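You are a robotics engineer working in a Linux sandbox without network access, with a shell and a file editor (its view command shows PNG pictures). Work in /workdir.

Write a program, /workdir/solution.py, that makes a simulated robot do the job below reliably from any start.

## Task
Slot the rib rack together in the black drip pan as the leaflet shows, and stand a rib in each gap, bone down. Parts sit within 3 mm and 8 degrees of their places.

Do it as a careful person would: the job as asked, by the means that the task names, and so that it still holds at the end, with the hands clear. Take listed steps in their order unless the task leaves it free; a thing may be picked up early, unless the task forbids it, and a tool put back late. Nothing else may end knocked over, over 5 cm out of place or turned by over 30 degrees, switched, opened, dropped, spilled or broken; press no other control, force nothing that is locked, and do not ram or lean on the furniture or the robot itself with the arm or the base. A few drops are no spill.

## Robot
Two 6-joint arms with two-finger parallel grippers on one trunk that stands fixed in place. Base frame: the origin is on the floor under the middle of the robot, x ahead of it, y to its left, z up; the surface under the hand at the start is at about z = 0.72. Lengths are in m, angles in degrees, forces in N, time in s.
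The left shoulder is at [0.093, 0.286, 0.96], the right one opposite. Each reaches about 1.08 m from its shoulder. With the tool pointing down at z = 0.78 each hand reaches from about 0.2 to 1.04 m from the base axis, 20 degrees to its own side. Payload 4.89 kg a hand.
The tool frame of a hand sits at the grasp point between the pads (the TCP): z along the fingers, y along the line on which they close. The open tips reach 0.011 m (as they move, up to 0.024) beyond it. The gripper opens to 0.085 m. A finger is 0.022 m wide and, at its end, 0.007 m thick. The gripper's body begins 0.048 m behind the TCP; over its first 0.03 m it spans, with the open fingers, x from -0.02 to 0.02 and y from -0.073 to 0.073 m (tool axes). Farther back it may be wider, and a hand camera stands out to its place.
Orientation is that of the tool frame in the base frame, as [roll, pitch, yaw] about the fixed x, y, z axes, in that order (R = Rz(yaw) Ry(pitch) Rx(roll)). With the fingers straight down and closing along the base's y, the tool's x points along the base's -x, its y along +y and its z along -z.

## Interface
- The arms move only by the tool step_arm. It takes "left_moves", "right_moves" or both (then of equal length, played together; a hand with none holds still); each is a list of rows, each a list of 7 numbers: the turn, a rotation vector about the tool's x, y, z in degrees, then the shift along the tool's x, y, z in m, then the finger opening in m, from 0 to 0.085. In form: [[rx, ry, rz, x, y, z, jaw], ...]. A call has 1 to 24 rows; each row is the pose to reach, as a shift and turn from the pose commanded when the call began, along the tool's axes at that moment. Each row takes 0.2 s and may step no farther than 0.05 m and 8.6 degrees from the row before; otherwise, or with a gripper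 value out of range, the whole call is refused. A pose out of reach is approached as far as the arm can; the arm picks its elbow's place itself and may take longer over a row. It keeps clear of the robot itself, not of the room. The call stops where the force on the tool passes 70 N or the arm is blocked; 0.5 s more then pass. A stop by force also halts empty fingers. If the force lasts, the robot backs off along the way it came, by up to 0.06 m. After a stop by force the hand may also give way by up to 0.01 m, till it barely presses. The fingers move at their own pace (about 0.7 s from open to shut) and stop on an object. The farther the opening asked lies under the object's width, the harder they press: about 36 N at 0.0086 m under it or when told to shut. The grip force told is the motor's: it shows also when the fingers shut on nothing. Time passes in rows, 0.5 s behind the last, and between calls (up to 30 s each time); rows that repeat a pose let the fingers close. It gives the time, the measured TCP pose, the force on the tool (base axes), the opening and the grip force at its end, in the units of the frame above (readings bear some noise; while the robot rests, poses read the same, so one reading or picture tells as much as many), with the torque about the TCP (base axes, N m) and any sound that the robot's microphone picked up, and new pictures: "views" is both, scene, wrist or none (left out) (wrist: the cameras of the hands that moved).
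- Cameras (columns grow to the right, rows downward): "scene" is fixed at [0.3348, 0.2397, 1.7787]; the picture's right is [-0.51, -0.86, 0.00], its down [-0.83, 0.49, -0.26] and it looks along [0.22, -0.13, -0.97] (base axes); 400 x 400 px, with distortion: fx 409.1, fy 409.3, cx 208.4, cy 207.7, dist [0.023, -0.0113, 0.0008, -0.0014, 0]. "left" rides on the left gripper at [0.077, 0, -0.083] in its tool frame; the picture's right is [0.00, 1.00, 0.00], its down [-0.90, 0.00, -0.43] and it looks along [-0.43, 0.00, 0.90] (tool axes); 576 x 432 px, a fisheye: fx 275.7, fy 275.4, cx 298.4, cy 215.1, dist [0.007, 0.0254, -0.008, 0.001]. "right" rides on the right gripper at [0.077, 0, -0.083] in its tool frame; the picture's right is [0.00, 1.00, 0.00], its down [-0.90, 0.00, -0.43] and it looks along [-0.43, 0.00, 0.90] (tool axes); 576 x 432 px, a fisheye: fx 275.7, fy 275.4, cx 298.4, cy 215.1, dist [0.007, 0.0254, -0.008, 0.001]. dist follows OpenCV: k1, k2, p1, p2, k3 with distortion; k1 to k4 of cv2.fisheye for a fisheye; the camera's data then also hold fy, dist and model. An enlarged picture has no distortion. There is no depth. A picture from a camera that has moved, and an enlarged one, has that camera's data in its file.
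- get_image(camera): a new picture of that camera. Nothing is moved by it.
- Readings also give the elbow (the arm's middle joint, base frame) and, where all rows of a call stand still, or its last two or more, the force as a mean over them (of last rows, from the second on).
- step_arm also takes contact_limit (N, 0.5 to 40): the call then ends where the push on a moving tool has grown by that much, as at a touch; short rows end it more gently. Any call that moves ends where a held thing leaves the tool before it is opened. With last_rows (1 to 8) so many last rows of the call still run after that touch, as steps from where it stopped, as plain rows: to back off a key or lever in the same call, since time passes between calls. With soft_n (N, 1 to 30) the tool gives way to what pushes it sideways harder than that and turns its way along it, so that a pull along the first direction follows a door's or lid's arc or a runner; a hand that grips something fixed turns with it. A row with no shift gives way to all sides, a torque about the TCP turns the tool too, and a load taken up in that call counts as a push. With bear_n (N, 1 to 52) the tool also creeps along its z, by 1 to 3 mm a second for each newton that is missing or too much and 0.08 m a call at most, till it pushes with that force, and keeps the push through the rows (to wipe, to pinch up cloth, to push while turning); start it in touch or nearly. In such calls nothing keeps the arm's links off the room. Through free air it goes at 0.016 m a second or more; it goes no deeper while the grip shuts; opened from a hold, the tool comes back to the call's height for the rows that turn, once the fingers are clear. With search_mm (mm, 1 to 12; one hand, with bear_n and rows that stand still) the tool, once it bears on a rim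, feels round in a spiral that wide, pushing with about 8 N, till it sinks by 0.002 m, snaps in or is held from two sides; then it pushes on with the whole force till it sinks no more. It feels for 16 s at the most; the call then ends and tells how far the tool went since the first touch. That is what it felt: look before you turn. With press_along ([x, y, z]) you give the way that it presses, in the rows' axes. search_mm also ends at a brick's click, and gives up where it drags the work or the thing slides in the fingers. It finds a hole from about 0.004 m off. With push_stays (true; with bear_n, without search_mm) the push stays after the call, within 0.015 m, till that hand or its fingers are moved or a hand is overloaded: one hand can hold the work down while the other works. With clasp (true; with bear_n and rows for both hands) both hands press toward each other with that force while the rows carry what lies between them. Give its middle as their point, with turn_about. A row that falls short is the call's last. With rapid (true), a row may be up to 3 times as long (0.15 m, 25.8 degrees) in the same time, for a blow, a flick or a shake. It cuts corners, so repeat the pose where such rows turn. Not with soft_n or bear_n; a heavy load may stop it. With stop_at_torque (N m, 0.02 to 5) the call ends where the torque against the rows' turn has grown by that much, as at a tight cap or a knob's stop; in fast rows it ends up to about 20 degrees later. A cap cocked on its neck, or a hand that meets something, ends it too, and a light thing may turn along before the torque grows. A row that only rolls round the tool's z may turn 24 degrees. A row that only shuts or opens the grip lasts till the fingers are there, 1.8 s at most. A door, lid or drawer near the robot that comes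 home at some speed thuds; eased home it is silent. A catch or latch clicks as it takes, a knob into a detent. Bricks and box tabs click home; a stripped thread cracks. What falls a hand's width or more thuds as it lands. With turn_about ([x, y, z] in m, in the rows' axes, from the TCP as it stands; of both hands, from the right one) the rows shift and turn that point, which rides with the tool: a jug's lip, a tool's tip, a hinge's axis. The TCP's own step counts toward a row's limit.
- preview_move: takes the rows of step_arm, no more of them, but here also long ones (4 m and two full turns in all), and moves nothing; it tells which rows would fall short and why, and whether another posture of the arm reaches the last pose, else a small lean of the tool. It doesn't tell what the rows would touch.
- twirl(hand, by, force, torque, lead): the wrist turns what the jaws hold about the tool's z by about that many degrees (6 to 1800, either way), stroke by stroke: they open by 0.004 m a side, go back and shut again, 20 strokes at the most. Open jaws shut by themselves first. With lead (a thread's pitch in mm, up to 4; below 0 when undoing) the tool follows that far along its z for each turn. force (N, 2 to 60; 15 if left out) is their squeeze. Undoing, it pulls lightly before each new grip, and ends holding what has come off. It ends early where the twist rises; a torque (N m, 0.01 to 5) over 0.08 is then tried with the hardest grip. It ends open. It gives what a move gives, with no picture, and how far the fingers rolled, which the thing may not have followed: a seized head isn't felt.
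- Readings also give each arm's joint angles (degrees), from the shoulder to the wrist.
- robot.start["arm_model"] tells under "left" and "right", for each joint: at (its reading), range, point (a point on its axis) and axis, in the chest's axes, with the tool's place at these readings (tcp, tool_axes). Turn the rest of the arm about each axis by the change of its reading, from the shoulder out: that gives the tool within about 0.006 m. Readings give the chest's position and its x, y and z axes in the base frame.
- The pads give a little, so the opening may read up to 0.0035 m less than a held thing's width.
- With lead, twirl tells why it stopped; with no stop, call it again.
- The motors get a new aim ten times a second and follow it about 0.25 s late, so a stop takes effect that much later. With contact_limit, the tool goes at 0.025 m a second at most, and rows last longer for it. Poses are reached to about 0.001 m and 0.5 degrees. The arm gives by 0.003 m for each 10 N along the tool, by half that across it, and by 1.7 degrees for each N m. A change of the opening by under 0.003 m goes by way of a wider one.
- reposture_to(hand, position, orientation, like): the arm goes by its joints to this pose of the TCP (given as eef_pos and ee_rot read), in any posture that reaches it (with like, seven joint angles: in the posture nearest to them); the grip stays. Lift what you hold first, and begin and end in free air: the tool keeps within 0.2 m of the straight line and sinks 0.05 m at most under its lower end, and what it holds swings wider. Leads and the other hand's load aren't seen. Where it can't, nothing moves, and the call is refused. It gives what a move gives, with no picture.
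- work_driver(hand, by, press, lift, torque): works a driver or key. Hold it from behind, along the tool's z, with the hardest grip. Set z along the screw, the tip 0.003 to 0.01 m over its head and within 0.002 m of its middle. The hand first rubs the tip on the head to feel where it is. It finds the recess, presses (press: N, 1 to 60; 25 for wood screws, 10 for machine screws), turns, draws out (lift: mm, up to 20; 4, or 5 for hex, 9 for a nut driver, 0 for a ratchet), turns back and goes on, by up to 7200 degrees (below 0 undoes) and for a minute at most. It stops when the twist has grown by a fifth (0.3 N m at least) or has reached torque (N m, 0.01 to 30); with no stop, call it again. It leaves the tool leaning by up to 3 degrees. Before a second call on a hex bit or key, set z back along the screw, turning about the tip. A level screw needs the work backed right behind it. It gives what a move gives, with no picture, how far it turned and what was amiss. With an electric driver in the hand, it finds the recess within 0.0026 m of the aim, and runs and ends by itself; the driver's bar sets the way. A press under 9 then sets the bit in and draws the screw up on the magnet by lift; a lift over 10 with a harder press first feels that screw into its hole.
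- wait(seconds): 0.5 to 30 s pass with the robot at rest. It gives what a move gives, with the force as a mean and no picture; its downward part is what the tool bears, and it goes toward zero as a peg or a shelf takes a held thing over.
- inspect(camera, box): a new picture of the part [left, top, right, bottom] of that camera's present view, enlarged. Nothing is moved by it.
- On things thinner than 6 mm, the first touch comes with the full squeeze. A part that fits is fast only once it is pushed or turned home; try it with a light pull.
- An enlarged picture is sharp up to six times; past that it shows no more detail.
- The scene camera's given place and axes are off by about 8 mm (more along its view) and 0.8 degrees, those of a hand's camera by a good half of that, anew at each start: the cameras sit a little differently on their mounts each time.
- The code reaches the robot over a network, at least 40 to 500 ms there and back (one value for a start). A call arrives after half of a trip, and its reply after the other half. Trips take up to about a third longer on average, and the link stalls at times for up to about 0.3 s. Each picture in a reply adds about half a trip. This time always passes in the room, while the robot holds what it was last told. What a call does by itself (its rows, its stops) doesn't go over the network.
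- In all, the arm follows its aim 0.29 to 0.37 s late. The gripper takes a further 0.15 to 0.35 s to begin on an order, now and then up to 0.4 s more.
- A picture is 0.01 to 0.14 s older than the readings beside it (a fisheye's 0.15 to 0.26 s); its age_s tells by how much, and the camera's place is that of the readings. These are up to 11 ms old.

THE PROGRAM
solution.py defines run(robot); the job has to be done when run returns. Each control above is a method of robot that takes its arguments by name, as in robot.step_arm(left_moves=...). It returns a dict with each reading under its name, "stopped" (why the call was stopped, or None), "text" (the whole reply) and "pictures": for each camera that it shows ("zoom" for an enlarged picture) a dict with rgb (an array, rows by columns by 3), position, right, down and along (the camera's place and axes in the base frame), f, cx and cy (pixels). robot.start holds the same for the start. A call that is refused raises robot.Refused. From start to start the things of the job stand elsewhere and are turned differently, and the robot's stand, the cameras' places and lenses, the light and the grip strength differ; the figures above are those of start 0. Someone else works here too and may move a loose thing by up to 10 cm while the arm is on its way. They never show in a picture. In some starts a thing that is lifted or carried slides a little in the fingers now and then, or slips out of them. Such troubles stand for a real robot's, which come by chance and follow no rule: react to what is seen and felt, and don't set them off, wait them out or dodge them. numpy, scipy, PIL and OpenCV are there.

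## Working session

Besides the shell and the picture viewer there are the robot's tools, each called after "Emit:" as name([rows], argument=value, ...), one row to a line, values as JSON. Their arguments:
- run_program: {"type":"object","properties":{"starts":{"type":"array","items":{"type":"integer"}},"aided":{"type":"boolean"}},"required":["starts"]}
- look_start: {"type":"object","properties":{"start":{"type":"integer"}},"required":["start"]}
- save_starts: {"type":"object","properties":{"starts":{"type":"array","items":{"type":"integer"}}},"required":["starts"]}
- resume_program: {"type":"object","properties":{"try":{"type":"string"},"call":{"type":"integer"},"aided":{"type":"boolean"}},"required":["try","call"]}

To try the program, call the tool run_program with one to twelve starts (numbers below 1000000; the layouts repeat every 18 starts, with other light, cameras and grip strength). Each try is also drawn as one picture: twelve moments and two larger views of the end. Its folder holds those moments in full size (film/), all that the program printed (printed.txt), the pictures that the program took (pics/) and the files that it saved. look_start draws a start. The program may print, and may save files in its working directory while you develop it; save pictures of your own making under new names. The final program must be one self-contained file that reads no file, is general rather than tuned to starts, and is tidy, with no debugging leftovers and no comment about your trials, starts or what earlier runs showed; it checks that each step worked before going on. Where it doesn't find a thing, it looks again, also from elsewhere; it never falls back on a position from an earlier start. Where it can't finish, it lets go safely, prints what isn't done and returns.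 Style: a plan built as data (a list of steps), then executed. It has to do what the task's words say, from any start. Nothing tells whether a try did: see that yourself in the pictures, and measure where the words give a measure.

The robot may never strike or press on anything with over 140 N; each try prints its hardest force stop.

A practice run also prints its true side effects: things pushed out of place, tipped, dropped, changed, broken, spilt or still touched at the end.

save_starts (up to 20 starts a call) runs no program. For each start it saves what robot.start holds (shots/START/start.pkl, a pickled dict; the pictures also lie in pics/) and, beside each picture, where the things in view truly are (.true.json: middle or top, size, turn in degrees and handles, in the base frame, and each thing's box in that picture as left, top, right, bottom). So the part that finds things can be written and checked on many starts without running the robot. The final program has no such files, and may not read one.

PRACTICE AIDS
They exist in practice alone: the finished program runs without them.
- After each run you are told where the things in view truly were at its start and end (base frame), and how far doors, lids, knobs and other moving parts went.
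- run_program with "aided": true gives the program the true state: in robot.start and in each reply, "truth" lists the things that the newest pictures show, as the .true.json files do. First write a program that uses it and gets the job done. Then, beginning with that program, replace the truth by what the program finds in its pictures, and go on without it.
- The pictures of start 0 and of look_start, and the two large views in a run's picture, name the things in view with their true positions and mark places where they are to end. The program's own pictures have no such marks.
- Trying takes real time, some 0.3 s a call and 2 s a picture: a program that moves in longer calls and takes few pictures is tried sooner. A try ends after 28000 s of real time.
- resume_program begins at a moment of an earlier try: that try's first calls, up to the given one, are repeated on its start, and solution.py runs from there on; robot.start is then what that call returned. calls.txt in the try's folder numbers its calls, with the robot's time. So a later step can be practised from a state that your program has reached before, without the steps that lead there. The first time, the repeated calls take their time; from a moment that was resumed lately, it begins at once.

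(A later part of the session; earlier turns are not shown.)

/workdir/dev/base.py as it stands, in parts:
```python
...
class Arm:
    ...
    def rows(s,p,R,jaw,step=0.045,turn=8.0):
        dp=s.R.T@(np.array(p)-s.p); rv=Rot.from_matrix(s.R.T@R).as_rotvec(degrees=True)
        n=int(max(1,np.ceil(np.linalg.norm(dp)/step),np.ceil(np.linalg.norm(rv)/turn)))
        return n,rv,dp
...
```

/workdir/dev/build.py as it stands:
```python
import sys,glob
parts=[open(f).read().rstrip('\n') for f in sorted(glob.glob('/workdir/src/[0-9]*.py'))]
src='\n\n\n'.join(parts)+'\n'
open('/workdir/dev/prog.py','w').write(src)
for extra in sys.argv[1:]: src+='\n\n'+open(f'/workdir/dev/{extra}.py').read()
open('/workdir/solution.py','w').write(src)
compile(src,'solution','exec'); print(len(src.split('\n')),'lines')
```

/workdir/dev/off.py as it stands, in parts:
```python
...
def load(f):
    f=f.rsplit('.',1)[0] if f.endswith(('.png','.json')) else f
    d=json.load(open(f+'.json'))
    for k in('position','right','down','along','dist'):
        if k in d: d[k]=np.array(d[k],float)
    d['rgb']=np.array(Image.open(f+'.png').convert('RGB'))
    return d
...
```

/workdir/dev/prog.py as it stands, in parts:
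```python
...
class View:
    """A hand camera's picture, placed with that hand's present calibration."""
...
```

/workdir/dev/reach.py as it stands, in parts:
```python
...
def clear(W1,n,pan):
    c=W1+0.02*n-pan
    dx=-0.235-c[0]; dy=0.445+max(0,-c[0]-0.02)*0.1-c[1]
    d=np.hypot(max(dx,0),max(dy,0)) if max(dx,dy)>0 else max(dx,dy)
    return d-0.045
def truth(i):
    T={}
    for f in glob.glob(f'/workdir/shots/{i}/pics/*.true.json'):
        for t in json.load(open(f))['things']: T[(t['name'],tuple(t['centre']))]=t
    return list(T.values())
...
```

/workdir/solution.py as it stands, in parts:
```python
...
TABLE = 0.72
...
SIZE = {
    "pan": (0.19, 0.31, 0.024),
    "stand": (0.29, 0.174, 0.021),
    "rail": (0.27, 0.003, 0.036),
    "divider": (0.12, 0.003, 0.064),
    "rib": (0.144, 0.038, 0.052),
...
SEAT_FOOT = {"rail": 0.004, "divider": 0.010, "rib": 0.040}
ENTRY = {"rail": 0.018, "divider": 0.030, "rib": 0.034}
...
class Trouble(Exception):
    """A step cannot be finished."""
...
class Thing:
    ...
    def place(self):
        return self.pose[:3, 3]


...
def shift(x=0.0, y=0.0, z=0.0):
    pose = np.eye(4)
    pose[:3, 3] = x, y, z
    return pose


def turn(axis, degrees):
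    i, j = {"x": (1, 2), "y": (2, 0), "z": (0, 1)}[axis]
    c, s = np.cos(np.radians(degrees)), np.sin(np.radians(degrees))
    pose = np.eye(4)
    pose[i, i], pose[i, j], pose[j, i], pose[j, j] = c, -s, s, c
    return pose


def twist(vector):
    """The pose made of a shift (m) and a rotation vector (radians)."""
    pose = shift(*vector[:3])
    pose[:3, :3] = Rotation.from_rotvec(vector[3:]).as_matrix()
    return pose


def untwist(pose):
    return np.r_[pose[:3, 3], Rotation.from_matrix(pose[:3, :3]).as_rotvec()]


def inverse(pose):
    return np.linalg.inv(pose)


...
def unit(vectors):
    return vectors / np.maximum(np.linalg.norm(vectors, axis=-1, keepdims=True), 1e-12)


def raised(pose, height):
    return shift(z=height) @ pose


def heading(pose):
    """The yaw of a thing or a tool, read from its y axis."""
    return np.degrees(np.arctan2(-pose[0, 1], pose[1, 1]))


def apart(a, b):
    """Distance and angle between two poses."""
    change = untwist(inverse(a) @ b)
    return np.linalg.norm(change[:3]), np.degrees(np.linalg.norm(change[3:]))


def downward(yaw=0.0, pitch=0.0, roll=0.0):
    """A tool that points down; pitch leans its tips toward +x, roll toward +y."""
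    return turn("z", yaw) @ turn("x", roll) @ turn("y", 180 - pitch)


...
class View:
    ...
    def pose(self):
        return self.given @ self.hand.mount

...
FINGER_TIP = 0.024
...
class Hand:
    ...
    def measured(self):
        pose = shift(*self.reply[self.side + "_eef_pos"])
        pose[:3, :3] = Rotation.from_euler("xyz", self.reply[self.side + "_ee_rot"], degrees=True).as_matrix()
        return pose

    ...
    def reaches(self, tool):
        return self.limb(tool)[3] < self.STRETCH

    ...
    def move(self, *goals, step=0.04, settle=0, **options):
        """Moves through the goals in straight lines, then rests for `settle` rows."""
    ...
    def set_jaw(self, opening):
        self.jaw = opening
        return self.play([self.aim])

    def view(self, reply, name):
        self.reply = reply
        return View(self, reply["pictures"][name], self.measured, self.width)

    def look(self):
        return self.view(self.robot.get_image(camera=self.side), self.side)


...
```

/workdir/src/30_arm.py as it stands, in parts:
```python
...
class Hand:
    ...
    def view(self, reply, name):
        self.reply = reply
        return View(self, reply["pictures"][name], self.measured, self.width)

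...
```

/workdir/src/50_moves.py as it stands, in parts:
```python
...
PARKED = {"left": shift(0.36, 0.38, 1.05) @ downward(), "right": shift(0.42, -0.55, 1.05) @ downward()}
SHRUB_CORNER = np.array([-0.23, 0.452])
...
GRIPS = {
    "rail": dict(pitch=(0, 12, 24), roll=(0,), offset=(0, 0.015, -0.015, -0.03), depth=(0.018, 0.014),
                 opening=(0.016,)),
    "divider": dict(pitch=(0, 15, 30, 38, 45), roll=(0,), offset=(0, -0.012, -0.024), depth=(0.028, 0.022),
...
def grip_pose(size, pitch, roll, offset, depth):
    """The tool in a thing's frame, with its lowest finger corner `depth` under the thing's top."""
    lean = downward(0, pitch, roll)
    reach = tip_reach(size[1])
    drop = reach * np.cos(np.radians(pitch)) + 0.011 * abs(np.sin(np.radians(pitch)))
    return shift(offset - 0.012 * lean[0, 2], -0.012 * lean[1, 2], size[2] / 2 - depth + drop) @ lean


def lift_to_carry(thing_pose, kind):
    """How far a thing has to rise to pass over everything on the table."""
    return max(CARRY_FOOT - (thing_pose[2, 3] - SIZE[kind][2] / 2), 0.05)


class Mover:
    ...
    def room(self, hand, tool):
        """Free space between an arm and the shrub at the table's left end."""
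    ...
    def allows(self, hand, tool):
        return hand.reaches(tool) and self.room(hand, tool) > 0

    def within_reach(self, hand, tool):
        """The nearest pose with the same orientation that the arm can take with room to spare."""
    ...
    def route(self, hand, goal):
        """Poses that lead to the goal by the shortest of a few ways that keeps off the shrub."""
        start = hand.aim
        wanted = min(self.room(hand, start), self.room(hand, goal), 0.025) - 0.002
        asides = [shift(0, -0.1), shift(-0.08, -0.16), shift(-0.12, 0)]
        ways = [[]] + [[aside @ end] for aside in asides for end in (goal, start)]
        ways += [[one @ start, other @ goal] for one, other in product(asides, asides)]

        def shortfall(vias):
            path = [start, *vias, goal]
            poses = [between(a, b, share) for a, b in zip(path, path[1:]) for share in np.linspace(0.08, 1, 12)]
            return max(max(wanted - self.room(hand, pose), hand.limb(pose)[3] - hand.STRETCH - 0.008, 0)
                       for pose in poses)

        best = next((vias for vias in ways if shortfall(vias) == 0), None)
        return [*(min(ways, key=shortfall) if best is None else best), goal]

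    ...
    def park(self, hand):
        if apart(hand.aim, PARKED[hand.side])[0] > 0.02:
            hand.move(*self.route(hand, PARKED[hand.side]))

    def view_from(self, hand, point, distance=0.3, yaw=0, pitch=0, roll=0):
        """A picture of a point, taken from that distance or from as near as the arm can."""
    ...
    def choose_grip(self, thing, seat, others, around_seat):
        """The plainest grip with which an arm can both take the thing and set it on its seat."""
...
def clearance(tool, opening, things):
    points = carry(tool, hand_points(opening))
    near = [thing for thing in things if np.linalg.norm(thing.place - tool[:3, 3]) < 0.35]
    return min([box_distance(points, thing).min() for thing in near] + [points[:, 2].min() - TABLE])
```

```bash
cd /workdir/src && python3 - <<'E'
s=open('50_moves.py').read()
s=s.replace('''dict(pitch=(0, 12, 24), roll=(0,), offset=(0, 0.015, -0.015, -0.03), depth=(0.018, 0.014),
                 opening=(0.016,)),''','''dict(pitch=(0, 12, -12, 24), roll=(0,), offset=(0, 0.015, -0.015, 0.03, -0.03), depth=(0.018, 0.014),
                 opening=(0.016,)),''')
s=s.replace('''        start = hand.aim
        wanted''','''        start, escape = hand.aim, []
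        if self.room(hand, start) < -0.004:
            start = self.within_reach(hand, start)
            escape = [start]
        wanted''')
s=s.replace("return [*(min(ways","return [*escape, *(min(ways")
open('50_moves.py','w').write(s)
E
cat > 60_job.py <<'E'
# ---------------------------------------------------------------- the work

class Dropped(Exception):
    """The part has left the fingers on the way."""


class Job(Mover):
    def __init__(self, robot):
        super().__init__(robot)
        self.pan = self.stand = None
        self.stock, self.ribs, self.fitted = [], [], {}

    def seat(self, step):
        height = SEAT_FOOT[step.part] + (SIZE[step.part][2] - SIZE["pan"][2]) / 2
        return self.pan.pose @ shift(step.across, step.along, height) @ turn("z", 90 * (step.part == "rail"))

    def obstacles(self, but=None):
        rack = [Thing(step.part, self.seat(step)) for step in self.fitted if step.part != "rib"]
        return [thing for thing in [self.pan, self.stand, *self.stock, *self.ribs, *rack] if thing is not but]

    def nearer_hand(self, point):
        tool = shift(point[0], point[1], TABLE + 0.2) @ downward()
        return min(self.hands.values(), key=lambda hand: apart(self.within_reach(hand, tool), tool)[0]
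                   + 0.03 * (apart(hand.aim, PARKED[hand.side])[0] < 0.02))

    # Looking round

    def survey(self, step):
        robot = self.hands["right"].robot
        views = [hand.view(robot.start, side) for side, hand in self.hands.items()]
        self.pan = find_pan(views)
        self.shrub = self.pan.place[:2] + SHRUB_CORNER
        views = []
        for side, spot in (("right", (-0.02, -0.16, 0)), ("left", (-0.03, 0.04, 0))):
            hand = self.hands[side]
            for yaw, pitch, roll in CALIBRATION_LEANS:
                views.append(self.view_from(hand, self.pan.place + spot, 0.33, yaw * hand.outward, pitch, roll))
        calibrate(views)
        refine_pan(self.pan, views)
        self.ribs = find_ribs(views, self.pan)
        views.append(self.view_from(self.hands["left"], self.pan.place + (0, 0.2, 0), 0.27))
        self.stand = find_stand(views, self.pan)
        self.stock = find_plates(views, self.stand)

    def check_pan(self, hand):
        refine_pan(self.pan, [hand.look()])

    # Taking and setting down

    def take(self, thing, seat, refine):
        """Grips the thing and lifts it. Returns the hand, or None if it has to be tried anew."""
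        others = self.obstacles(but=thing)
        grip = self.choose_grip(thing, seat, others, others)
        if grip is None:
            return None
        hand, planned = grip.hand, thing.pose
        over = raised(thing.pose @ grip.local, lift_to_carry(thing.pose, thing.kind) - 0.02)
        hand.jaw = max(grip.opening, 0.05)
        views = []
        if thing.kind != "rib":
            self.travel(hand, self.within_reach(hand, shift(y=-0.09) @ over))
            views.append(hand.look())
        self.travel(hand, over)
        views.append(hand.look())
        if not refine(thing, views) or apart(planned, thing.pose)[0] > 0.012:
            return None
        hand.jaw = grip.opening
        hand.move(raised(thing.pose @ grip.local, 0.04), settle=2)
        planned = thing.pose
        if not refine(thing, views + [hand.look()]) or apart(planned, thing.pose)[0] > 0.003:
            hand.move(over)
            return None
        tool = thing.pose @ grip.local
        hand.move(raised(tool, 0.032))
        if hand.move(tool, step=0.005, contact_limit=6):
            hand.move(over)
            return None
        hand.set_jaw(max(thing.size[1] - 0.012, 0))
        if not self.holds(hand, thing):
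            hand.set_jaw(grip.opening)
            hand.move(over)
            return None
        # The pads centre the thing and square it to themselves; along them it stays where it was.
        hand.load, hand.held = thing, squared(inverse(thing.pose) @ hand.measured, grip.held)
        hand.held = turn("z", 180 * grip.reverse) @ hand.held
        hand.look()
        hand.move(raised(hand.aim, 0.02), step=0.01)
        self.carry(hand, raised(tool, lift_to_carry(thing.pose, thing.kind)))
        return hand

    def holds(self, hand, thing):
        return abs(hand.width - thing.size[1]) < (0.006 if thing.kind == "rib" else 0.0018)

    def carry(self, hand, goal, settle=0):
        self.travel(hand, goal, settle)
        if not self.holds(hand, hand.load):
            hand.load = None
            raise Dropped

    def lower(self, hand, step):
        """Brings the held part over its seat and lowers it. Returns how far over the seat it stands."""
        for height in (lift_to_carry(self.seat(step), step.part), ENTRY[step.part] + 0.014):
            self.carry(hand, raised(self.seat(step) @ hand.held, height), settle=2)
            self.check_pan(hand)
        goal = self.seat(step) @ hand.held
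        hand.move(raised(goal, ENTRY[step.part] + 0.01))
        rest = hand.force
        for _ in range(4):
            stopped = hand.move(raised(goal, -0.001), step=0.003, contact_limit=6)
            push = (hand.force - rest) * [1, 1, 0]
            short = hand.measured[2, 3] - goal[2, 3]
            if not stopped or short < 0.002 or np.linalg.norm(push) < 1.5:
                break
            nudge = shift(*(0.0008 * unit(push)))
            goal = nudge @ goal
            hand.move(raised(nudge @ hand.aim, 0.001))
        return short

    def let_go(self, hand):
        thing, hand.load = hand.load, None
        hand.set_jaw(hand.width + 0.004 if thing.kind == "rib" else 0.012)
        hand.move(raised(hand.aim, 0.036), step=0.012)

    def feel_height(self, hand, step):
        """Presses lightly on a plate. Returns how far its top stands over where it belongs."""
        seat, size = self.seat(step), SIZE[step.part]
        choices = [seat @ turn("z", half) @ grip_pose(size, pitch, 0, 0.014 * (step.part == "rail"), 0)
                   for pitch in (0, 15, 30) for half in (0, 180)]
        tool = next(pose for pose in choices if abs(heading(pose) - heading(hand.aim)) < 60 and hand.reaches(pose))
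        hand.jaw = 0.0
        hand.move(raised(hand.aim, 0.012), raised(tool, 0.03), settle=2)
        touched = hand.move(raised(tool, -0.005), step=0.003, contact_limit=6)
        height = hand.measured[2, 3] - tool[2, 3]
        hand.jaw = 0.05
        hand.move(raised(tool, 0.08))
        return height if touched else None

    def slide_nearer(self, plate):
        """Pushes a divider along its groove to the stand's near end."""
        travel = carry(inverse(self.stand.pose), plate.place)[0] + 0.085
        others = self.obstacles()
        for pitch, yaw, beyond, hand in product((28, 38, 48), (90, 65, 45), (0.08, 0.09), self.hands.values()):
            lean = downward(yaw - 180, -pitch)
            tool = plate.pose @ shift(beyond, 0, -0.002) @ lean @ shift(z=-FINGER_TIP)
            end = shift(*(-(travel + beyond - 0.07) * plate.pose[:3, 0])) @ tool
            if (all(self.allows(hand, raised(pose, rise)) for pose in (tool, end) for rise in (0, 0.08))
                    and clearance(tool, 0, others) > 0.004):
                break
        else:
            raise Trouble("no arm reaches the divider")
        hand.jaw = 0.0
        self.travel(hand, raised(tool, 0.08))
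        hand.look()
        hand.move(raised(tool, 0.045))
        if not hand.move(tool, step=0.005, contact_limit=6):
            hand.move(end, step=0.005, contact_limit=6)
        pushed = max((tool[:3, 3] - hand.aim[:3, 3]) @ plate.pose[:3, 0] - (beyond - 0.07), 0)
        back = shift(*(0.006 * plate.pose[:3, 0])) @ hand.aim
        hand.move(back, raised(back, 0.08))
        plate.pose = plate.pose @ shift(-pushed)

    # The steps

    def fit_plate(self, step):
        plate = min((p for p in self.stock if p.kind == step.part),
                    key=lambda p: carry(inverse(self.stand.pose), p.place) @ (0.1, 1, 0))
        for attempt in range(5):
            others = self.obstacles(but=plate)
            if self.choose_grip(plate, self.seat(step), others, others) is None:
                self.slide_nearer(plate)
            hand = self.take(plate, self.seat(step), refine_plate)
            if hand is None:
                continue
            self.stock.remove(plate)
            self.lower(hand, step)
            self.let_go(hand)
            self.feel_height(hand, step)
            hand.move(hand.aim, settle=1)
            hand.look()
            self.fitted[step] = plate
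            return
        raise Trouble("plate")

    def stand_rib(self, step):
        for attempt in range(5):
            rib = next(r for r in self.ribs if r not in self.fitted.values())
            hand = self.take(rib, self.seat(step), refine_rib)
            if hand is None:
                continue
            self.lower(hand, step)
            self.let_go(hand)
            rib.pose = self.seat(step)
            hand.jaw = 0.085
            hand.move(raised(hand.aim, 0.05), settle=2)
            hand.look()
            self.fitted[step] = rib
            return
        raise Trouble("rib")

    def withdraw(self, step):
        for hand in self.hands.values():
            self.park(hand)


def squared(found, planned):
    """The planned hold of a thing, moved and leaned in the pads' plane to where the tool was found."""
    error = untwist(inverse(planned) @ found)
    return planned @ twist(error * [1, 0, 1, 0, 1, 0])
E
cat > 70_plan.py <<'E'
# ---------------------------------------------------------------- the plan

@dataclass(frozen=True)
class Step:
    name: str
    action: str
    part: str = ""
    across: float = 0.0
    along: float = 0.0


PLAN = [
    Step("finding the pan, the plates and the ribs", "survey"),
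    *[Step(f"rail {n} in its clips", "fit_plate", "rail", across=across)
      for n, across in enumerate((0.035, -0.035), 1)],
    *[Step(f"divider {n} across the rails", "fit_plate", "divider", along=along)
      for n, along in enumerate((0.11, 0.055, 0.0, -0.055, -0.11), 1)],
    *[Step(f"a rib in gap {n}", "stand_rib", "rib", along=along)
      for n, along in enumerate((0.0825, 0.0275, -0.0275, -0.0825), 1)],
    Step("hands clear", "withdraw"),
]


def run(robot):
    job = Job(robot)
    for step in PLAN:
        getattr(job, step.action)(step)
E
cat > 40_vision.py <<'E'
CALIBRATION_LEANS = ((0, 0, 0), (-80, 0, 0), (-35, 30, 0), (0, 0, 24), (70, 0, 0), (10, 10, -22))
E
cat > /workdir/dev/spy.py <<'E'
# ---- dev only: logging proxy
import pickle as _pk, sys as _sys, traceback as _tb
_K={'long slotted rail':'rail','divider plate':'divider','rubbed beef rib':'rib','black drip pan':'pan','grooved plate stand':'stand'}
class _Spy:
    log=[]; truth=[]; clock=0; n=0
    def __init__(s,r): s._r=r; s.start=r.start; s.Refused=r.Refused; s._keep('start',{},r.start)
    def _keep(s,name,kw,o):
        _Spy.clock=o.get('clock',0); _Spy.truth=[t for t in o.get('truth',[]) if t['name'] in _K]
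        f=_sys._getframe(2); st=[]
        while f is not None and len(st)<9: st.append(f.f_code.co_name); f=f.f_back
        d={k:v for k,v in o.items() if k not in('pictures','truth','arm_model','text')}
        d.update(call=_Spy.n,name=name,stack=st,truth=[{k:v for k,v in t.items() if k!='box'} for t in _Spy.truth],pics=list(o.get('pictures',{})),kw={k:(v if 'moves' not in k else (len(v),v[-1])) for k,v in kw.items()})
        d['notes']=[l for l in o.get('text','').split('\n') if any(w in l for w in('leant','sound','left the','short','reach','heard'))]
        _Spy.log.append(d); _Spy.n+=1
    def __getattr__(s,name):
        def call(**kw):
            o=getattr(s._r,name)(**kw); s._keep(name,kw,o); return o
        return call
def _note(*a): _Spy.log.append(dict(note=a,clock=_Spy.clock,call=_Spy.n-1))
def _watch(owner,name,show):
    f=getattr(owner,name) if owner else globals()[name]
    def g(*a,**k):
        try: r=f(*a,**k)
        except Exception as e: _note(name,'raised',repr(e)); raise
        _note(name,*show(r,*a)); return r
    if owner: setattr(owner,name,g)
    else: globals()[name]=g
_run=run
def run(robot):
    try: _run(_Spy(robot))
    except Exception: _note('crash',_tb.format_exc()); print(_tb.format_exc()[-500:])
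    finally: _pk.dump(_Spy.log,open('log.pkl','wb'))
_watch(Job,'lower',lambda r,s,h,st:(st.name,r))
_watch(Job,'feel_height',lambda r,s,h,st:(st.name,r))
_watch(Job,'take',lambda r,s,t,*a:(t.kind,r and r.side,t.pose.copy(),r and r.held.copy()))
_watch(Job,'slide_nearer',lambda r,s,t:(t.pose.copy(),))
E
cat > /workdir/dev/stub.py <<'E'
# ---- dev only: perception from truth
_seen=[]
def _now(kind):
    return [Thing(kind,shift(*t['centre'])@turn('z',(t['yaw']+(90 if kind in('pan','stand') else 0)+90)%180-90)) for t in _Spy.truth if _K[t['name']]==kind]
def _ever(kind):
    out=[]
    for d in _Spy.log[::-1]:
        for t in d.get('truth',[]):
            if _K[t['name']]==kind and all(np.linalg.norm(o.place-t['centre'])>0.01 for o in out):
                out.append(Thing(kind,shift(*t['centre'])@turn('z',(t['yaw']+(90 if kind in('pan','stand') else 0)+90)%180-90)))
    return out
def find_pan(v): return (_ever('pan') or [Thing('pan',shift(0.76,-0.007,0.732))])[0]
def calibrate(v): pass
def _refine(t,v):
    c=_now(t.kind)
    if not c: return True
    b=min(c,key=lambda o:np.linalg.norm(o.place-t.place))
    if np.linalg.norm(b.place-t.place)>0.11: return True
    t.pose=b.pose if b.pose[:3,0]@t.pose[:3,0]>0 else b.pose@turn('z',180); return True
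refine_pan=refine_plate=refine_rib=_refine
def find_ribs(v,p): return _ever('rib')
def find_stand(v,p): return _ever('stand')[0]
def find_plates(v,s): return _ever('rail')+_ever('divider')
E
cd /workdir && python3 dev/build.py spy stub && cat > dev/fake.py <<'E'
# kinematic dry run: no physics, checks rows and crashes
import sys,pickle,numpy as np
sys.path.insert(0,'/workdir'); 
from reach import truth
import solution as S
class Fake:
    class Refused(Exception): pass
    def __init__(s,i):
        s.start=pickle.load(open(f'/workdir/shots/{i}/start.pkl','rb')); s.start['truth']=truth(i); s.o=dict(s.start); s.t=0
    def step_arm(s,**kw):
        side='left' if 'left_moves' in kw else 'right'; rows=kw[side+'_moves']
        T=S.shift(*s.o[side+'_eef_pos']); T[:3,:3]=S.Rotation.from_euler('xyz',s.o[side+'_ee_rot'],degrees=True).as_matrix()
        last=T
        for r in rows:
            P=T@S.twist(np.r_[r[3:6],np.radians(r[:3])]); d,a=S.apart(last,P); assert d<0.05 and a<8.6,(d,a); last=P
        s.t+=0.2*len(rows)+0.7; j=rows[-1][6]
        s.o=dict(s.o); s.o.update({side+'_eef_pos':list(P[:3,3]),side+'_ee_rot':list(S.Rotation.from_matrix(P[:3,:3]).as_euler('xyz',degrees=True)),side+'_width':0.003 if j==0 else 0.038 if abs(j-.026)<1e-6 else j,'clock':s.t,'stopped':None}); return s.o
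    def get_image(s,camera): s.t+=0.3; s.n=getattr(s,'n',0)+1; return s.o
for i in map(int,sys.argv[1:]):
    S._Spy.log.clear(); f=Fake(i); S.run(f); print(i,round(f.t),f.n,len(S._Spy.log))
E
cd /tmp && python3 /workdir/dev/fake.py 0 2 9 12 16
```

```text
754 lines
0 433 87 325
2 464 88 336
9 399 86 315
12 475 88 339
16 463 88 337
```

Emit:
run_program(starts=[36,38,41,43,45,48,50,53], aided=true)

```text
start 36: the program ran to its end; ended at 4 s after 3 calls; force stops 0; side effects: none; picture: runs/012_start36/film.png
truly, at the start (base frame, m): long slotted rail middle [0.68, 0.251, 0.746], turned 2.0 degrees; long slotted rail middle [0.678, 0.286, 0.746], turned 2.0 degrees; divider plate middle [0.601, 0.318, 0.76], turned 2.0 degrees; divider plate middle [0.753, 0.324, 0.76], turned 2.0 degrees; divider plate middle [0.6, 0.353, 0.76], turned 2.0 degrees; divider plate middle [0.752, 0.359, 0.76], turned 2.0 degrees; divider plate middle [0.598, 0.388, 0.76], turned 2.0 degrees; rubbed beef rib middle [0.6, -0.238, 0.75], turned -92.0 degrees; rubbed beef rib middle [0.67, -0.243, 0.75], turned -97.0 degrees; rubbed beef rib middle [0.74, -0.248, 0.75], turned -93.0 degrees; rubbed beef rib middle [0.809, -0.253, 0.75], turned -96.0 degrees; white rib tray middle [0.705, -0.245, 0.727], turned -94.0 degrees; glaze cup middle [0.63, -0.396, 0.735], turned -90.0 degrees; grooved plate stand middle [0.677, 0.321, 0.73], turned -88.0 degrees; slaw cup middle [0.75, -0.396, 0.735], turned -90.0 degrees; black drip pan middle [0.71, 0.043, 0.732], turned -90.0 degrees
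truly, at the end (base frame, m): long slotted rail middle [0.68, 0.251, 0.746], turned 2.0 degrees; long slotted rail middle [0.678, 0.286, 0.746], turned 2.0 degrees; divider plate middle [0.601, 0.318, 0.76], turned 2.0 degrees; divider plate middle [0.753, 0.324, 0.76], turned 2.0 degrees; divider plate middle [0.6, 0.353, 0.76], turned 2.0 degrees; divider plate middle [0.752, 0.359, 0.76], turned 2.0 degrees; divider plate middle [0.598, 0.388, 0.76], turned 2.0 degrees; rubbed beef rib middle [0.6, -0.238, 0.75], turned -92.0 degrees; rubbed beef rib middle [0.67, -0.243, 0.75], turned -97.0 degrees; rubbed beef rib middle [0.74, -0.248, 0.75], turned -93.0 degrees; rubbed beef rib middle [0.809, -0.253, 0.75], turned -96.0 degrees; white rib tray middle [0.705, -0.245, 0.727], turned -94.0 degrees; black drip pan middle [0.71, 0.043, 0.732], turned -90.0 degrees; glaze cup middle [0.63, -0.396, 0.735], turned -90.0 degrees; slaw cup middle [0.75, -0.396, 0.735], turned -90.0 degrees; rib rack leaflet middle [1.013, 0.118, 0.853], turned -108.0 degrees
truly, parts that move: brown takeaway box lid flap turns from 90 (shut) to 0 (open) degrees: 0 at the start, 0 to 0 on the way, 0 at the end
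ook
    return self.view(self.robot.get_image(camera=self.side), self.side)
           ~~~~~~~~~^^^^^^^^^^^^^^^^^^^^^^^^^^^^^^^^^^^^^^^^^^^^^^^^^^^
  File "solution.py", line 293, in view
    return View(self, reply["pictures"][name], self.measured, self.width)
                                               ^^^^^^^^^^^^^
  File "solution.py", line 227, in measured
    pose = shift(*self.reply[self.side + "_eef_pos"])
                  ~~~~~~~~~~^^^^^^^^^^^^^^^^^^^^^^^^
KeyError: 'right_eef_pos'

start 38: the program ran to its end; ended at 4 s after 3 calls; force stops 0; side effects: none; picture: runs/012_start38/film.png
truly, at the start (base frame, m): long slotted rail middle [0.775, 0.209, 0.746], turned 6.0 degrees; long slotted rail middle [0.772, 0.244, 0.746], turned 6.0 degrees; divider plate middle [0.692, 0.271, 0.76], turned 6.0 degrees; divider plate middle [0.844, 0.287, 0.76], turned 6.0 degrees; divider plate middle [0.689, 0.306, 0.76], turned 6.0 degrees; divider plate middle [0.84, 0.321, 0.76], turned 6.0 degrees; divider plate middle [0.685, 0.341, 0.76], turned 6.0 degrees; rubbed beef rib middle [0.569, -0.327, 0.746], turned -85.0 degrees; rubbed beef rib middle [0.727, -0.294, 0.75], turned -96.0 degrees; rubbed beef rib middle [0.946, -0.226, 0.746], turned -90.0 degrees; rubbed beef rib middle [0.867, -0.302, 0.75], turned -95.0 degrees; white rib tray middle [0.762, -0.296, 0.727], turned -93.0 degrees; grooved plate stand middle [0.768, 0.279, 0.73], turned -84.0 degrees; black drip pan middle [0.76, -0.007, 0.732], turned -90.0 degrees; glaze cup middle [0.68, -0.446, 0.735], turned -90.0 degrees; slaw cup middle [0.8, -0.446, 0.735], turned -90.0 degrees
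truly, at the end (base frame, m): long slotted rail middle [0.775, 0.209, 0.746], turned 6.0 degrees; long slotted rail middle [0.772, 0.244, 0.746], turned 6.0 degrees; divider plate middle [0.692, 0.271, 0.76], turned 6.0 degrees; divider plate middle [0.844, 0.287, 0.76], turned 6.0 degrees; divider plate middle [0.689, 0.306, 0.76], turned 6.0 degrees; divider plate middle [0.84, 0.321, 0.76], turned 6.0 degrees; divider plate middle [0.685, 0.341, 0.76], turned 6.0 degrees; rubbed beef rib middle [0.569, -0.327, 0.746], turned -85.0 degrees; rubbed beef rib middle [0.727, -0.294, 0.75], turned -96.0 degrees; rubbed beef rib middle [0.946, -0.226, 0.746], turned -90.0 degrees; rubbed beef rib middle [0.867, -0.302, 0.75], turned -95.0 degrees; white rib tray middle [0.762, -0.296, 0.727], turned -93.0 degrees; black drip pan middle [0.76, -0.007, 0.732], turned -90.0 degrees; glaze cup middle [0.68, -0.446, 0.735], turned -90.0 degrees; slaw cup middle [0.8, -0.446, 0.735], turned -90.0 degrees; rib rack leaflet middle [1.121, -0.005, 0.853], turned -88.0 degrees
ook
    return self.view(self.robot.get_image(camera=self.side), self.side)
           ~~~~~~~~~^^^^^^^^^^^^^^^^^^^^^^^^^^^^^^^^^^^^^^^^^^^^^^^^^^^
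  File "solution.py", line 293, in view
    return View(self, reply["pictures"][name], self.measured, self.width)
                                               ^^^^^^^^^^^^^
  File "solution.py", line 227, in measured
    pose = shift(*self.reply[self.side + "_eef_pos"])
                  ~~~~~~~~~~^^^^^^^^^^^^^^^^^^^^^^^^
KeyError: 'right_eef_pos'

start 41: the program ran to its end; ended at 5 s after 3 calls; force stops 0; side effects: none; picture: runs/012_start41/film.png
truly, at the start (base frame, m): long slotted rail middle [0.754, 0.141, 0.746], turned 1.0 degrees; long slotted rail middle [0.753, 0.176, 0.746], turned 1.0 degrees; divider plate middle [0.677, 0.21, 0.76], turned 1.0 degrees; divider plate middle [0.829, 0.213, 0.76], turned 1.0 degrees; divider plate middle [0.676, 0.245, 0.76], turned 1.0 degrees; divider plate middle [0.828, 0.248, 0.76], turned 1.0 degrees; divider plate middle [0.675, 0.28, 0.76], turned 1.0 degrees; rubbed beef rib middle [0.668, -0.338, 0.75], turned -85.0 degrees; rubbed beef rib middle [1.002, -0.261, 0.746], turned 125.0 degrees; rubbed beef rib middle [0.772, -0.349, 0.75], turned -87.0 degrees; rubbed beef rib middle [0.842, -0.346, 0.75], turned -90.0 degrees; white rib tray middle [0.737, -0.35, 0.727], turned -88.0 degrees; black drip pan middle [0.76, -0.057, 0.732], turned -90.0 degrees; grooved plate stand middle [0.753, 0.211, 0.73], turned -89.0 degrees; glaze cup middle [0.68, -0.496, 0.735], turned -90.0 degrees; slaw cup middle [0.8, -0.496, 0.735], turned -90.0 degrees
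truly, at the end (base frame, m): long slotted rail middle [0.754, 0.141, 0.746], turned 1.0 degrees; long slotted rail middle [0.753, 0.176, 0.746], turned 1.0 degrees; divider plate middle [0.677, 0.21, 0.76], turned 1.0 degrees; divider plate middle [0.829, 0.213, 0.76], turned 1.0 degrees; divider plate middle [0.676, 0.245, 0.76], turned 1.0 degrees; divider plate middle [0.828, 0.248, 0.76], turned 1.0 degrees; divider plate middle [0.675, 0.28, 0.76], turned 1.0 degrees; rubbed beef rib middle [0.668, -0.338, 0.75], turned -85.0 degrees; rubbed beef rib middle [1.002, -0.261, 0.746], turned 125.0 degrees; rubbed beef rib middle [0.772, -0.349, 0.75], turned -87.0 degrees; rubbed beef rib middle [0.842, -0.346, 0.75], turned -90.0 degrees; white rib tray middle [0.737, -0.35, 0.727], turned -88.0 degrees; black drip pan middle [0.76, -0.057, 0.732], turned -90.0 degrees; glaze cup middle [0.68, -0.496, 0.735], turned -90.0 degrees; slaw cup middle [0.8, -0.496, 0.735], turned -90.0 degrees; brown takeaway box lid flap middle [0.74, -0.593, 0.721], turned to 0.0 degrees (shut 90.0, open 0.0)
truly, parts that move: brown takeaway box lid flap turns from 90 (shut) to 0 (open) degrees: 0 at the start, 0 to 0 on the way, 0 at the end
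ook
    return self.view(self.robot.get_image(camera=self.side), self.side)
           ~~~~~~~~~^^^^^^^^^^^^^^^^^^^^^^^^^^^^^^^^^^^^^^^^^^^^^^^^^^^
  File "solution.py", line 293, in view
    return View(self, reply["pictures"][name], self.measured, self.width)
                                               ^^^^^^^^^^^^^
  File "solution.py", line 227, in measured
    pose = shift(*self.reply[self.side + "_eef_pos"])
                  ~~~~~~~~~~^^^^^^^^^^^^^^^^^^^^^^^^
KeyError: 'right_eef_pos'

start 43: the program ran to its end; ended at 5 s after 3 calls; force stops 0; side effects: none; picture: runs/012_start43/film.png
truly, at the start (base frame, m): long slotted rail middle [0.713, 0.29, 0.746], turned 1.0 degrees; long slotted rail middle [0.713, 0.325, 0.746], turned 1.0 degrees; divider plate middle [0.636, 0.359, 0.76], turned 1.0 degrees; divider plate middle [0.788, 0.362, 0.76], turned 1.0 degrees; divider plate middle [0.635, 0.394, 0.76], turned 1.0 degrees; divider plate middle [0.787, 0.397, 0.76], turned 1.0 degrees; divider plate middle [0.635, 0.429, 0.76], turned 1.0 degrees; rubbed beef rib middle [0.677, -0.202, 0.75], turned -87.0 degrees; rubbed beef rib middle [0.747, -0.201, 0.75], turned -92.0 degrees; rubbed beef rib middle [0.817, -0.2, 0.75], turned -88.0 degrees; rubbed beef rib middle [0.911, -0.208, 0.75], turned -85.0 degrees; grooved plate stand middle [0.712, 0.36, 0.73], turned -89.0 degrees; glaze cup middle [0.68, -0.346, 0.735], turned -90.0 degrees; white rib tray middle [0.782, -0.201, 0.727], turned -89.0 degrees; black drip pan middle [0.76, 0.093, 0.732], turned -90.0 degrees; slaw cup middle [0.8, -0.346, 0.735], turned -90.0 degrees
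truly, at the end (base frame, m): long slotted rail middle [0.713, 0.29, 0.746], turned 1.0 degrees; long slotted rail middle [0.713, 0.325, 0.746], turned 1.0 degrees; divider plate middle [0.636, 0.359, 0.76], turned 1.0 degrees; divider plate middle [0.788, 0.362, 0.76], turned 1.0 degrees; divider plate middle [0.635, 0.394, 0.76], turned 1.0 degrees; divider plate middle [0.787, 0.397, 0.76], turned 1.0 degrees; divider plate middle [0.635, 0.429, 0.76], turned 1.0 degrees; rubbed beef rib middle [0.677, -0.202, 0.75], turned -87.0 degrees; rubbed beef rib middle [0.747, -0.201, 0.75], turned -92.0 degrees; rubbed beef rib middle [0.817, -0.2, 0.75], turned -88.0 degrees; rubbed beef rib middle [0.911, -0.208, 0.75], turned -85.0 degrees; white rib tray middle [0.782, -0.201, 0.727], turned -89.0 degrees; black drip pan middle [0.76, 0.093, 0.732], turned -90.0 degrees; glaze cup middle [0.68, -0.346, 0.735], turned -90.0 degrees; slaw cup middle [0.8, -0.346, 0.735], turned -90.0 degrees; rib rack leaflet middle [1.117, 0.072, 0.853], turned -88.0 degrees
ook
    return self.view(self.robot.get_image(camera=self.side), self.side)
           ~~~~~~~~~^^^^^^^^^^^^^^^^^^^^^^^^^^^^^^^^^^^^^^^^^^^^^^^^^^^
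  File "solution.py", line 293, in view
    return View(self, reply["pictures"][name], self.measured, self.width)
                                               ^^^^^^^^^^^^^
  File "solution.py", line 227, in measured
    pose = shift(*self.reply[self.side + "_eef_pos"])
                  ~~~~~~~~~~^^^^^^^^^^^^^^^^^^^^^^^^
KeyError: 'right_eef_pos'

start 45: the program ran to its end; ended at 6 s after 3 calls; force stops 0; side effects: none; picture: runs/012_start45/film.png
truly, at the start (base frame, m): long slotted rail middle [0.722, -0.011, 0.746], turned 2.0 degrees; long slotted rail middle [0.721, 0.024, 0.746], turned 2.0 degrees; divider plate middle [0.643, 0.055, 0.76], turned 2.0 degrees; divider plate middle [0.795, 0.062, 0.76], turned 2.0 degrees; divider plate middle [0.642, 0.09, 0.76], turned 2.0 degrees; divider plate middle [0.794, 0.097, 0.76], turned 2.0 degrees; divider plate middle [0.64, 0.125, 0.76], turned 2.0 degrees; rubbed beef rib middle [0.626, -0.498, 0.75], turned -87.0 degrees; rubbed beef rib middle [0.589, -0.25, 0.746], turned -76.0 degrees; rubbed beef rib middle [0.721, -0.477, 0.75], turned -72.0 degrees; rubbed beef rib middle [0.946, -0.381, 0.746], turned 96.0 degrees; white rib tray middle [0.731, -0.497, 0.727], turned -89.0 degrees; grooved plate stand middle [0.719, 0.059, 0.73], turned -88.0 degrees; black drip pan middle [0.76, -0.207, 0.732], turned -90.0 degrees; glaze cup middle [0.68, -0.646, 0.735], turned -90.0 degrees
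truly, at the end (base frame, m): long slotted rail middle [0.722, -0.011, 0.746], turned 2.0 degrees; long slotted rail middle [0.721, 0.024, 0.746], turned 2.0 degrees; divider plate middle [0.643, 0.055, 0.76], turned 2.0 degrees; divider plate middle [0.795, 0.062, 0.76], turned 2.0 degrees; divider plate middle [0.642, 0.09, 0.76], turned 2.0 degrees; divider plate middle [0.794, 0.097, 0.76], turned 2.0 degrees; divider plate middle [0.64, 0.125, 0.76], turned 2.0 degrees; rubbed beef rib middle [0.626, -0.498, 0.75], turned -87.0 degrees; rubbed beef rib middle [0.589, -0.25, 0.746], turned -76.0 degrees; rubbed beef rib middle [0.721, -0.477, 0.75], turned -72.0 degrees; rubbed beef rib middle [0.946, -0.381, 0.746], turned 96.0 degrees; white rib tray middle [0.731, -0.497, 0.727], turned -89.0 degrees; black drip pan middle [0.76, -0.207, 0.732], turned -90.0 degrees; glaze cup middle [0.68, -0.646, 0.735], turned -90.0 degrees; slaw cup middle [0.8, -0.646, 0.735], turned -90.0 degrees; rib rack leaflet middle [1.1, -0.214, 0.853], turned -86.0 degrees
ook
    return self.view(self.robot.get_image(camera=self.side), self.side)
           ~~~~~~~~~^^^^^^^^^^^^^^^^^^^^^^^^^^^^^^^^^^^^^^^^^^^^^^^^^^^
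  File "solution.py", line 293, in view
    return View(self, reply["pictures"][name], self.measured, self.width)
                                               ^^^^^^^^^^^^^
  File "solution.py", line 227, in measured
    pose = shift(*self.reply[self.side + "_eef_pos"])
                  ~~~~~~~~~~^^^^^^^^^^^^^^^^^^^^^^^^
KeyError: 'right_eef_pos'

start 48: the program ran to its end; ended at 5 s after 3 calls; force stops 0; side effects: none; picture: runs/012_start48/film.png
truly, at the start (base frame, m): long slotted rail middle [0.812, 0.207, 0.746], turned -2.0 degrees; long slotted rail middle [0.813, 0.242, 0.746], turned -2.0 degrees; divider plate middle [0.738, 0.279, 0.76], turned -2.0 degrees; divider plate middle [0.89, 0.274, 0.76], turned -2.0 degrees; divider plate middle [0.739, 0.314, 0.76], turned -2.0 degrees; divider plate middle [0.891, 0.309, 0.76], turned -2.0 degrees; divider plate middle [0.74, 0.349, 0.76], turned -2.0 degrees; rubbed beef rib middle [0.645, -0.292, 0.75], turned -88.0 degrees; rubbed beef rib middle [0.73, -0.286, 0.75], turned 99.0 degrees; rubbed beef rib middle [0.943, -0.175, 0.746], turned -2.0 degrees; rubbed beef rib middle [0.855, -0.292, 0.75], turned -92.0 degrees; grooved plate stand middle [0.814, 0.277, 0.73], turned -92.0 degrees; black drip pan middle [0.76, -0.007, 0.732], turned -90.0 degrees; white rib tray middle [0.75, -0.292, 0.727], turned -90.0 degrees
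truly, at the end (base frame, m): long slotted rail middle [0.812, 0.207, 0.746], turned -2.0 degrees; long slotted rail middle [0.813, 0.242, 0.746], turned -2.0 degrees; divider plate middle [0.738, 0.279, 0.76], turned -2.0 degrees; divider plate middle [0.89, 0.274, 0.76], turned -2.0 degrees; divider plate middle [0.739, 0.314, 0.76], turned -2.0 degrees; divider plate middle [0.891, 0.309, 0.76], turned -2.0 degrees; divider plate middle [0.74, 0.349, 0.76], turned -2.0 degrees; rubbed beef rib middle [0.645, -0.292, 0.75], turned -88.0 degrees; rubbed beef rib middle [0.73, -0.286, 0.75], turned 99.0 degrees; rubbed beef rib middle [0.943, -0.175, 0.746], turned -2.0 degrees; rubbed beef rib middle [0.855, -0.292, 0.75], turned -92.0 degrees; white rib tray middle [0.75, -0.292, 0.727], turned -90.0 degrees; black drip pan middle [0.76, -0.007, 0.732], turned -90.0 degrees; glaze cup middle [0.68, -0.446, 0.735], turned -90.0 degrees; slaw cup middle [0.8, -0.446, 0.735], turned -90.0 degrees
ook
    return self.view(self.robot.get_image(camera=self.side), self.side)
           ~~~~~~~~~^^^^^^^^^^^^^^^^^^^^^^^^^^^^^^^^^^^^^^^^^^^^^^^^^^^
  File "solution.py", line 293, in view
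    return View(self, reply["pictures"][name], self.measured, self.width)
                                               ^^^^^^^^^^^^^
  File "solution.py", line 227, in measured
    pose = shift(*self.reply[self.side + "_eef_pos"])
                  ~~~~~~~~~~^^^^^^^^^^^^^^^^^^^^^^^^
KeyError: 'right_eef_pos'

start 50: the program ran to its end; ended at 5 s after 3 calls; force stops 0; side effects: none; picture: runs/012_start50/film.png
truly, at the start (base frame, m): long slotted rail middle [0.706, 0.202, 0.746], turned -4.0 degrees; long slotted rail middle [0.709, 0.237, 0.746], turned -4.0 degrees; divider plate middle [0.635, 0.277, 0.76], turned -4.0 degrees; divider plate middle [0.787, 0.266, 0.76], turned -4.0 degrees; divider plate middle [0.638, 0.312, 0.76], turned -4.0 degrees; divider plate middle [0.79, 0.301, 0.76], turned -4.0 degrees; divider plate middle [0.641, 0.347, 0.76], turned -4.0 degrees; rubbed beef rib middle [0.627, -0.296, 0.75], turned -88.0 degrees; rubbed beef rib middle [0.77, -0.302, 0.75], turned 23.0 degrees; rubbed beef rib middle [0.929, 0.049, 0.746], turned 73.0 degrees; rubbed beef rib middle [0.959, -0.281, 0.746], turned 109.0 degrees; white rib tray middle [0.732, -0.296, 0.727], turned -90.0 degrees; glaze cup middle [0.68, -0.446, 0.735], turned -90.0 degrees; grooved plate stand middle [0.711, 0.271, 0.73], turned -94.0 degrees; black drip pan middle [0.76, -0.007, 0.732], turned -90.0 degrees; slaw cup middle [0.8, -0.446, 0.735], turned -90.0 degrees
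truly, at the end (base frame, m): long slotted rail middle [0.706, 0.202, 0.746], turned -4.0 degrees; long slotted rail middle [0.709, 0.237, 0.746], turned -4.0 degrees; divider plate middle [0.635, 0.277, 0.76], turned -4.0 degrees; divider plate middle [0.787, 0.266, 0.76], turned -4.0 degrees; divider plate middle [0.638, 0.312, 0.76], turned -4.0 degrees; divider plate middle [0.79, 0.301, 0.76], turned -4.0 degrees; divider plate middle [0.641, 0.347, 0.76], turned -4.0 degrees; rubbed beef rib middle [0.627, -0.296, 0.75], turned -88.0 degrees; rubbed beef rib middle [0.77, -0.302, 0.75], turned 23.0 degrees; rubbed beef rib middle [0.929, 0.049, 0.746], turned 73.0 degrees; rubbed beef rib middle [0.959, -0.281, 0.746], turned 109.0 degrees; white rib tray middle [0.732, -0.296, 0.727], turned -90.0 degrees; black drip pan middle [0.76, -0.007, 0.732], turned -90.0 degrees; glaze cup middle [0.68, -0.446, 0.735], turned -90.0 degrees; slaw cup middle [0.8, -0.446, 0.735], turned -90.0 degrees
truly, parts that move: brown takeaway box lid flap turns from 90 (shut) to 0 (open) degrees: 0 at the start, 0 to 0 on the way, 0 at the end
ook
    return self.view(self.robot.get_image(camera=self.side), self.side)
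           ~~~~~~~~~^^^^^^^^^^^^^^^^^^^^^^^^^^^^^^^^^^^^^^^^^^^^^^^^^^^
  File "solution.py", line 293, in view
    return View(self, reply["pictures"][name], self.measured, self.width)
                                               ^^^^^^^^^^^^^
  File "solution.py", line 227, in measured
    pose = shift(*self.reply[self.side + "_eef_pos"])
                  ~~~~~~~~~~^^^^^^^^^^^^^^^^^^^^^^^^
KeyError: 'right_eef_pos'

start 53: the program ran to its end; ended at 5 s after 3 calls; force stops 0; side effects: none; picture: runs/012_start53/film.png
truly, at the start (base frame, m): long slotted rail middle [0.716, 0.207, 0.746], turned -3.0 degrees; long slotted rail middle [0.718, 0.242, 0.746], turned -3.0 degrees; divider plate middle [0.644, 0.281, 0.76], turned -3.0 degrees; divider plate middle [0.795, 0.272, 0.76], turned -3.0 degrees; divider plate middle [0.646, 0.316, 0.76], turned -3.0 degrees; divider plate middle [0.798, 0.307, 0.76], turned -3.0 degrees; divider plate middle [0.648, 0.351, 0.76], turned -3.0 degrees; rubbed beef rib middle [0.684, -0.316, 0.75], turned -101.0 degrees; rubbed beef rib middle [0.913, -0.062, 0.746], turned 101.0 degrees; rubbed beef rib middle [0.808, -0.305, 0.75], turned -88.0 degrees; rubbed beef rib middle [0.865, -0.315, 0.75], turned 95.0 degrees; grooved plate stand middle [0.72, 0.277, 0.73], turned -93.0 degrees; white rib tray middle [0.773, -0.306, 0.727], turned -89.0 degrees; black drip pan middle [0.76, -0.007, 0.732], turned -90.0 degrees; glaze cup middle [0.68, -0.446, 0.735], turned -90.0 degrees; slaw cup middle [0.8, -0.446, 0.735], turned -90.0 degrees
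truly, at the end (base frame, m): long slotted rail middle [0.716, 0.207, 0.746], turned -3.0 degrees; long slotted rail middle [0.718, 0.242, 0.746], turned -3.0 degrees; divider plate middle [0.644, 0.281, 0.76], turned -3.0 degrees; divider plate middle [0.795, 0.272, 0.76], turned -3.0 degrees; divider plate middle [0.646, 0.316, 0.76], turned -3.0 degrees; divider plate middle [0.798, 0.307, 0.76], turned -3.0 degrees; divider plate middle [0.648, 0.351, 0.76], turned -3.0 degrees; rubbed beef rib middle [0.684, -0.316, 0.75], turned -101.0 degrees; rubbed beef rib middle [0.913, -0.062, 0.746], turned 101.0 degrees; rubbed beef rib middle [0.808, -0.305, 0.75], turned -88.0 degrees; rubbed beef rib middle [0.865, -0.315, 0.75], turned 95.0 degrees; white rib tray middle [0.773, -0.306, 0.727], turned -89.0 degrees; black drip pan middle [0.76, -0.007, 0.732], turned -90.0 degrees; glaze cup middle [0.68, -0.446, 0.735], turned -90.0 degrees; slaw cup middle [0.8, -0.446, 0.735], turned -90.0 degrees; rib rack leaflet middle [1.068, -0.03, 0.853], turned -91.0 degrees
ook
    return self.view(self.robot.get_image(camera=self.side), self.side)
           ~~~~~~~~~^^^^^^^^^^^^^^^^^^^^^^^^^^^^^^^^^^^^^^^^^^^^^^^^^^^
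  File "solution.py", line 293, in view
    return View(self, reply["pictures"][name], self.measured, self.width)
                                               ^^^^^^^^^^^^^
  File "solution.py", line 227, in measured
    pose = shift(*self.reply[self.side + "_eef_pos"])
                  ~~~~~~~~~~^^^^^^^^^^^^^^^^^^^^^^^^
KeyError: 'right_eef_pos'
```

```bash
cd /workdir && python3 - <<'E'
s=open('src/30_arm.py').read()
s=s.replace('''        self.reply = reply
        return View(self, reply''','''        return View(self, reply''')
open('src/30_arm.py','w').write(s)
s=open('dev/spy.py').read()
s=s.replace("_Spy.clock=o.get('clock',0)","_Spy.clock=o.get('clock',_Spy.clock)").replace("print(_tb.format_exc()[-500:])","print(_tb.format_exc()[-200:])")
open('dev/spy.py','w').write(s)
E
python3 dev/build.py spy stub; rm -rf runs/012_*
```

```text
753 lines
```

Emit:
run_program(starts=[38], aided=true)

```text
start 38: the program ran to its end; ended at 522 s after 303 calls; force stops 0; side effects: none; picture: runs/013_start38/film.png
truly, at the start (base frame, m): long slotted rail middle [0.775, 0.209, 0.746], turned 6.0 degrees; long slotted rail middle [0.772, 0.244, 0.746], turned 6.0 degrees; divider plate middle [0.692, 0.271, 0.76], turned 6.0 degrees; divider plate middle [0.844, 0.287, 0.76], turned 6.0 degrees; divider plate middle [0.689, 0.306, 0.76], turned 6.0 degrees; divider plate middle [0.84, 0.321, 0.76], turned 6.0 degrees; divider plate middle [0.685, 0.341, 0.76], turned 6.0 degrees; rubbed beef rib middle [0.569, -0.327, 0.746], turned -85.0 degrees; rubbed beef rib middle [0.727, -0.294, 0.75], turned -96.0 degrees; rubbed beef rib middle [0.946, -0.226, 0.746], turned -90.0 degrees; rubbed beef rib middle [0.867, -0.302, 0.75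], turned -95.0 degrees; white rib tray middle [0.762, -0.296, 0.727], turned -93.0 degrees; grooved plate stand middle [0.768, 0.279, 0.73], turned -84.0 degrees; black drip pan middle [0.76, -0.007, 0.732], turned -90.0 degrees; glaze cup middle [0.68, -0.446, 0.735], turned -90.0 degrees; slaw cup middle [0.8, -0.446, 0.735], turned -90.0 degrees
truly, at the end (base frame, m): long slotted rail middle [0.795, -0.007, 0.742], turned 90.0 degrees; long slotted rail middle [0.725, -0.007, 0.742], turned 90.0 degrees; divider plate middle [0.76, 0.103, 0.762], turned 0.0 degrees; divider plate middle [0.76, 0.048, 0.762], turned 0.0 degrees; divider plate middle [0.76, -0.007, 0.762], turned 0.0 degrees; divider plate middle [0.76, -0.062, 0.762], turned 0.0 degrees; divider plate middle [0.759, -0.117, 0.762], turned 0.0 degrees; rubbed beef rib middle [0.76, 0.076, 0.786], turned 0.0 degrees; rubbed beef rib middle [0.76, 0.021, 0.786], turned 180.0 degrees; rubbed beef rib middle [0.761, -0.031, 0.786], turned 180.0 degrees; rubbed beef rib middle [0.76, -0.089, 0.786], turned -180.0 degrees; brown takeaway box left lid wing middle [0.627, -0.643, 0.721], turned to 0.0 degrees (shut 90.0, open 0.0); glaze cup middle [0.68, -0.446, 0.735], turned -90.0 degrees; brown takeaway box left back ear middle [0.617, -0.755, 0.721], turned to 0.0 degrees (shut 90.0, open 0.0)
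truly, parts that move: brown takeaway box lid flap turns from 90 (shut) to 0 (open) degrees: 0 at the start, 0 to 0 on the way, 0 at the end; brown takeaway box left lid wing turns from 90 (shut) to 0 (open) degrees: 0 at the start, 0 to 0 on the way, 0 at the end; brown takeaway box left back ear turns from 90 (shut) to 0 (open) degrees: 0 at the start, 0 to 0 on the way, 0 at the end; brown takeaway box lid turns from 90 (shut) to 0 (open) degrees: 0 at the start, 0 to 0 on the way, 0 at the end
```

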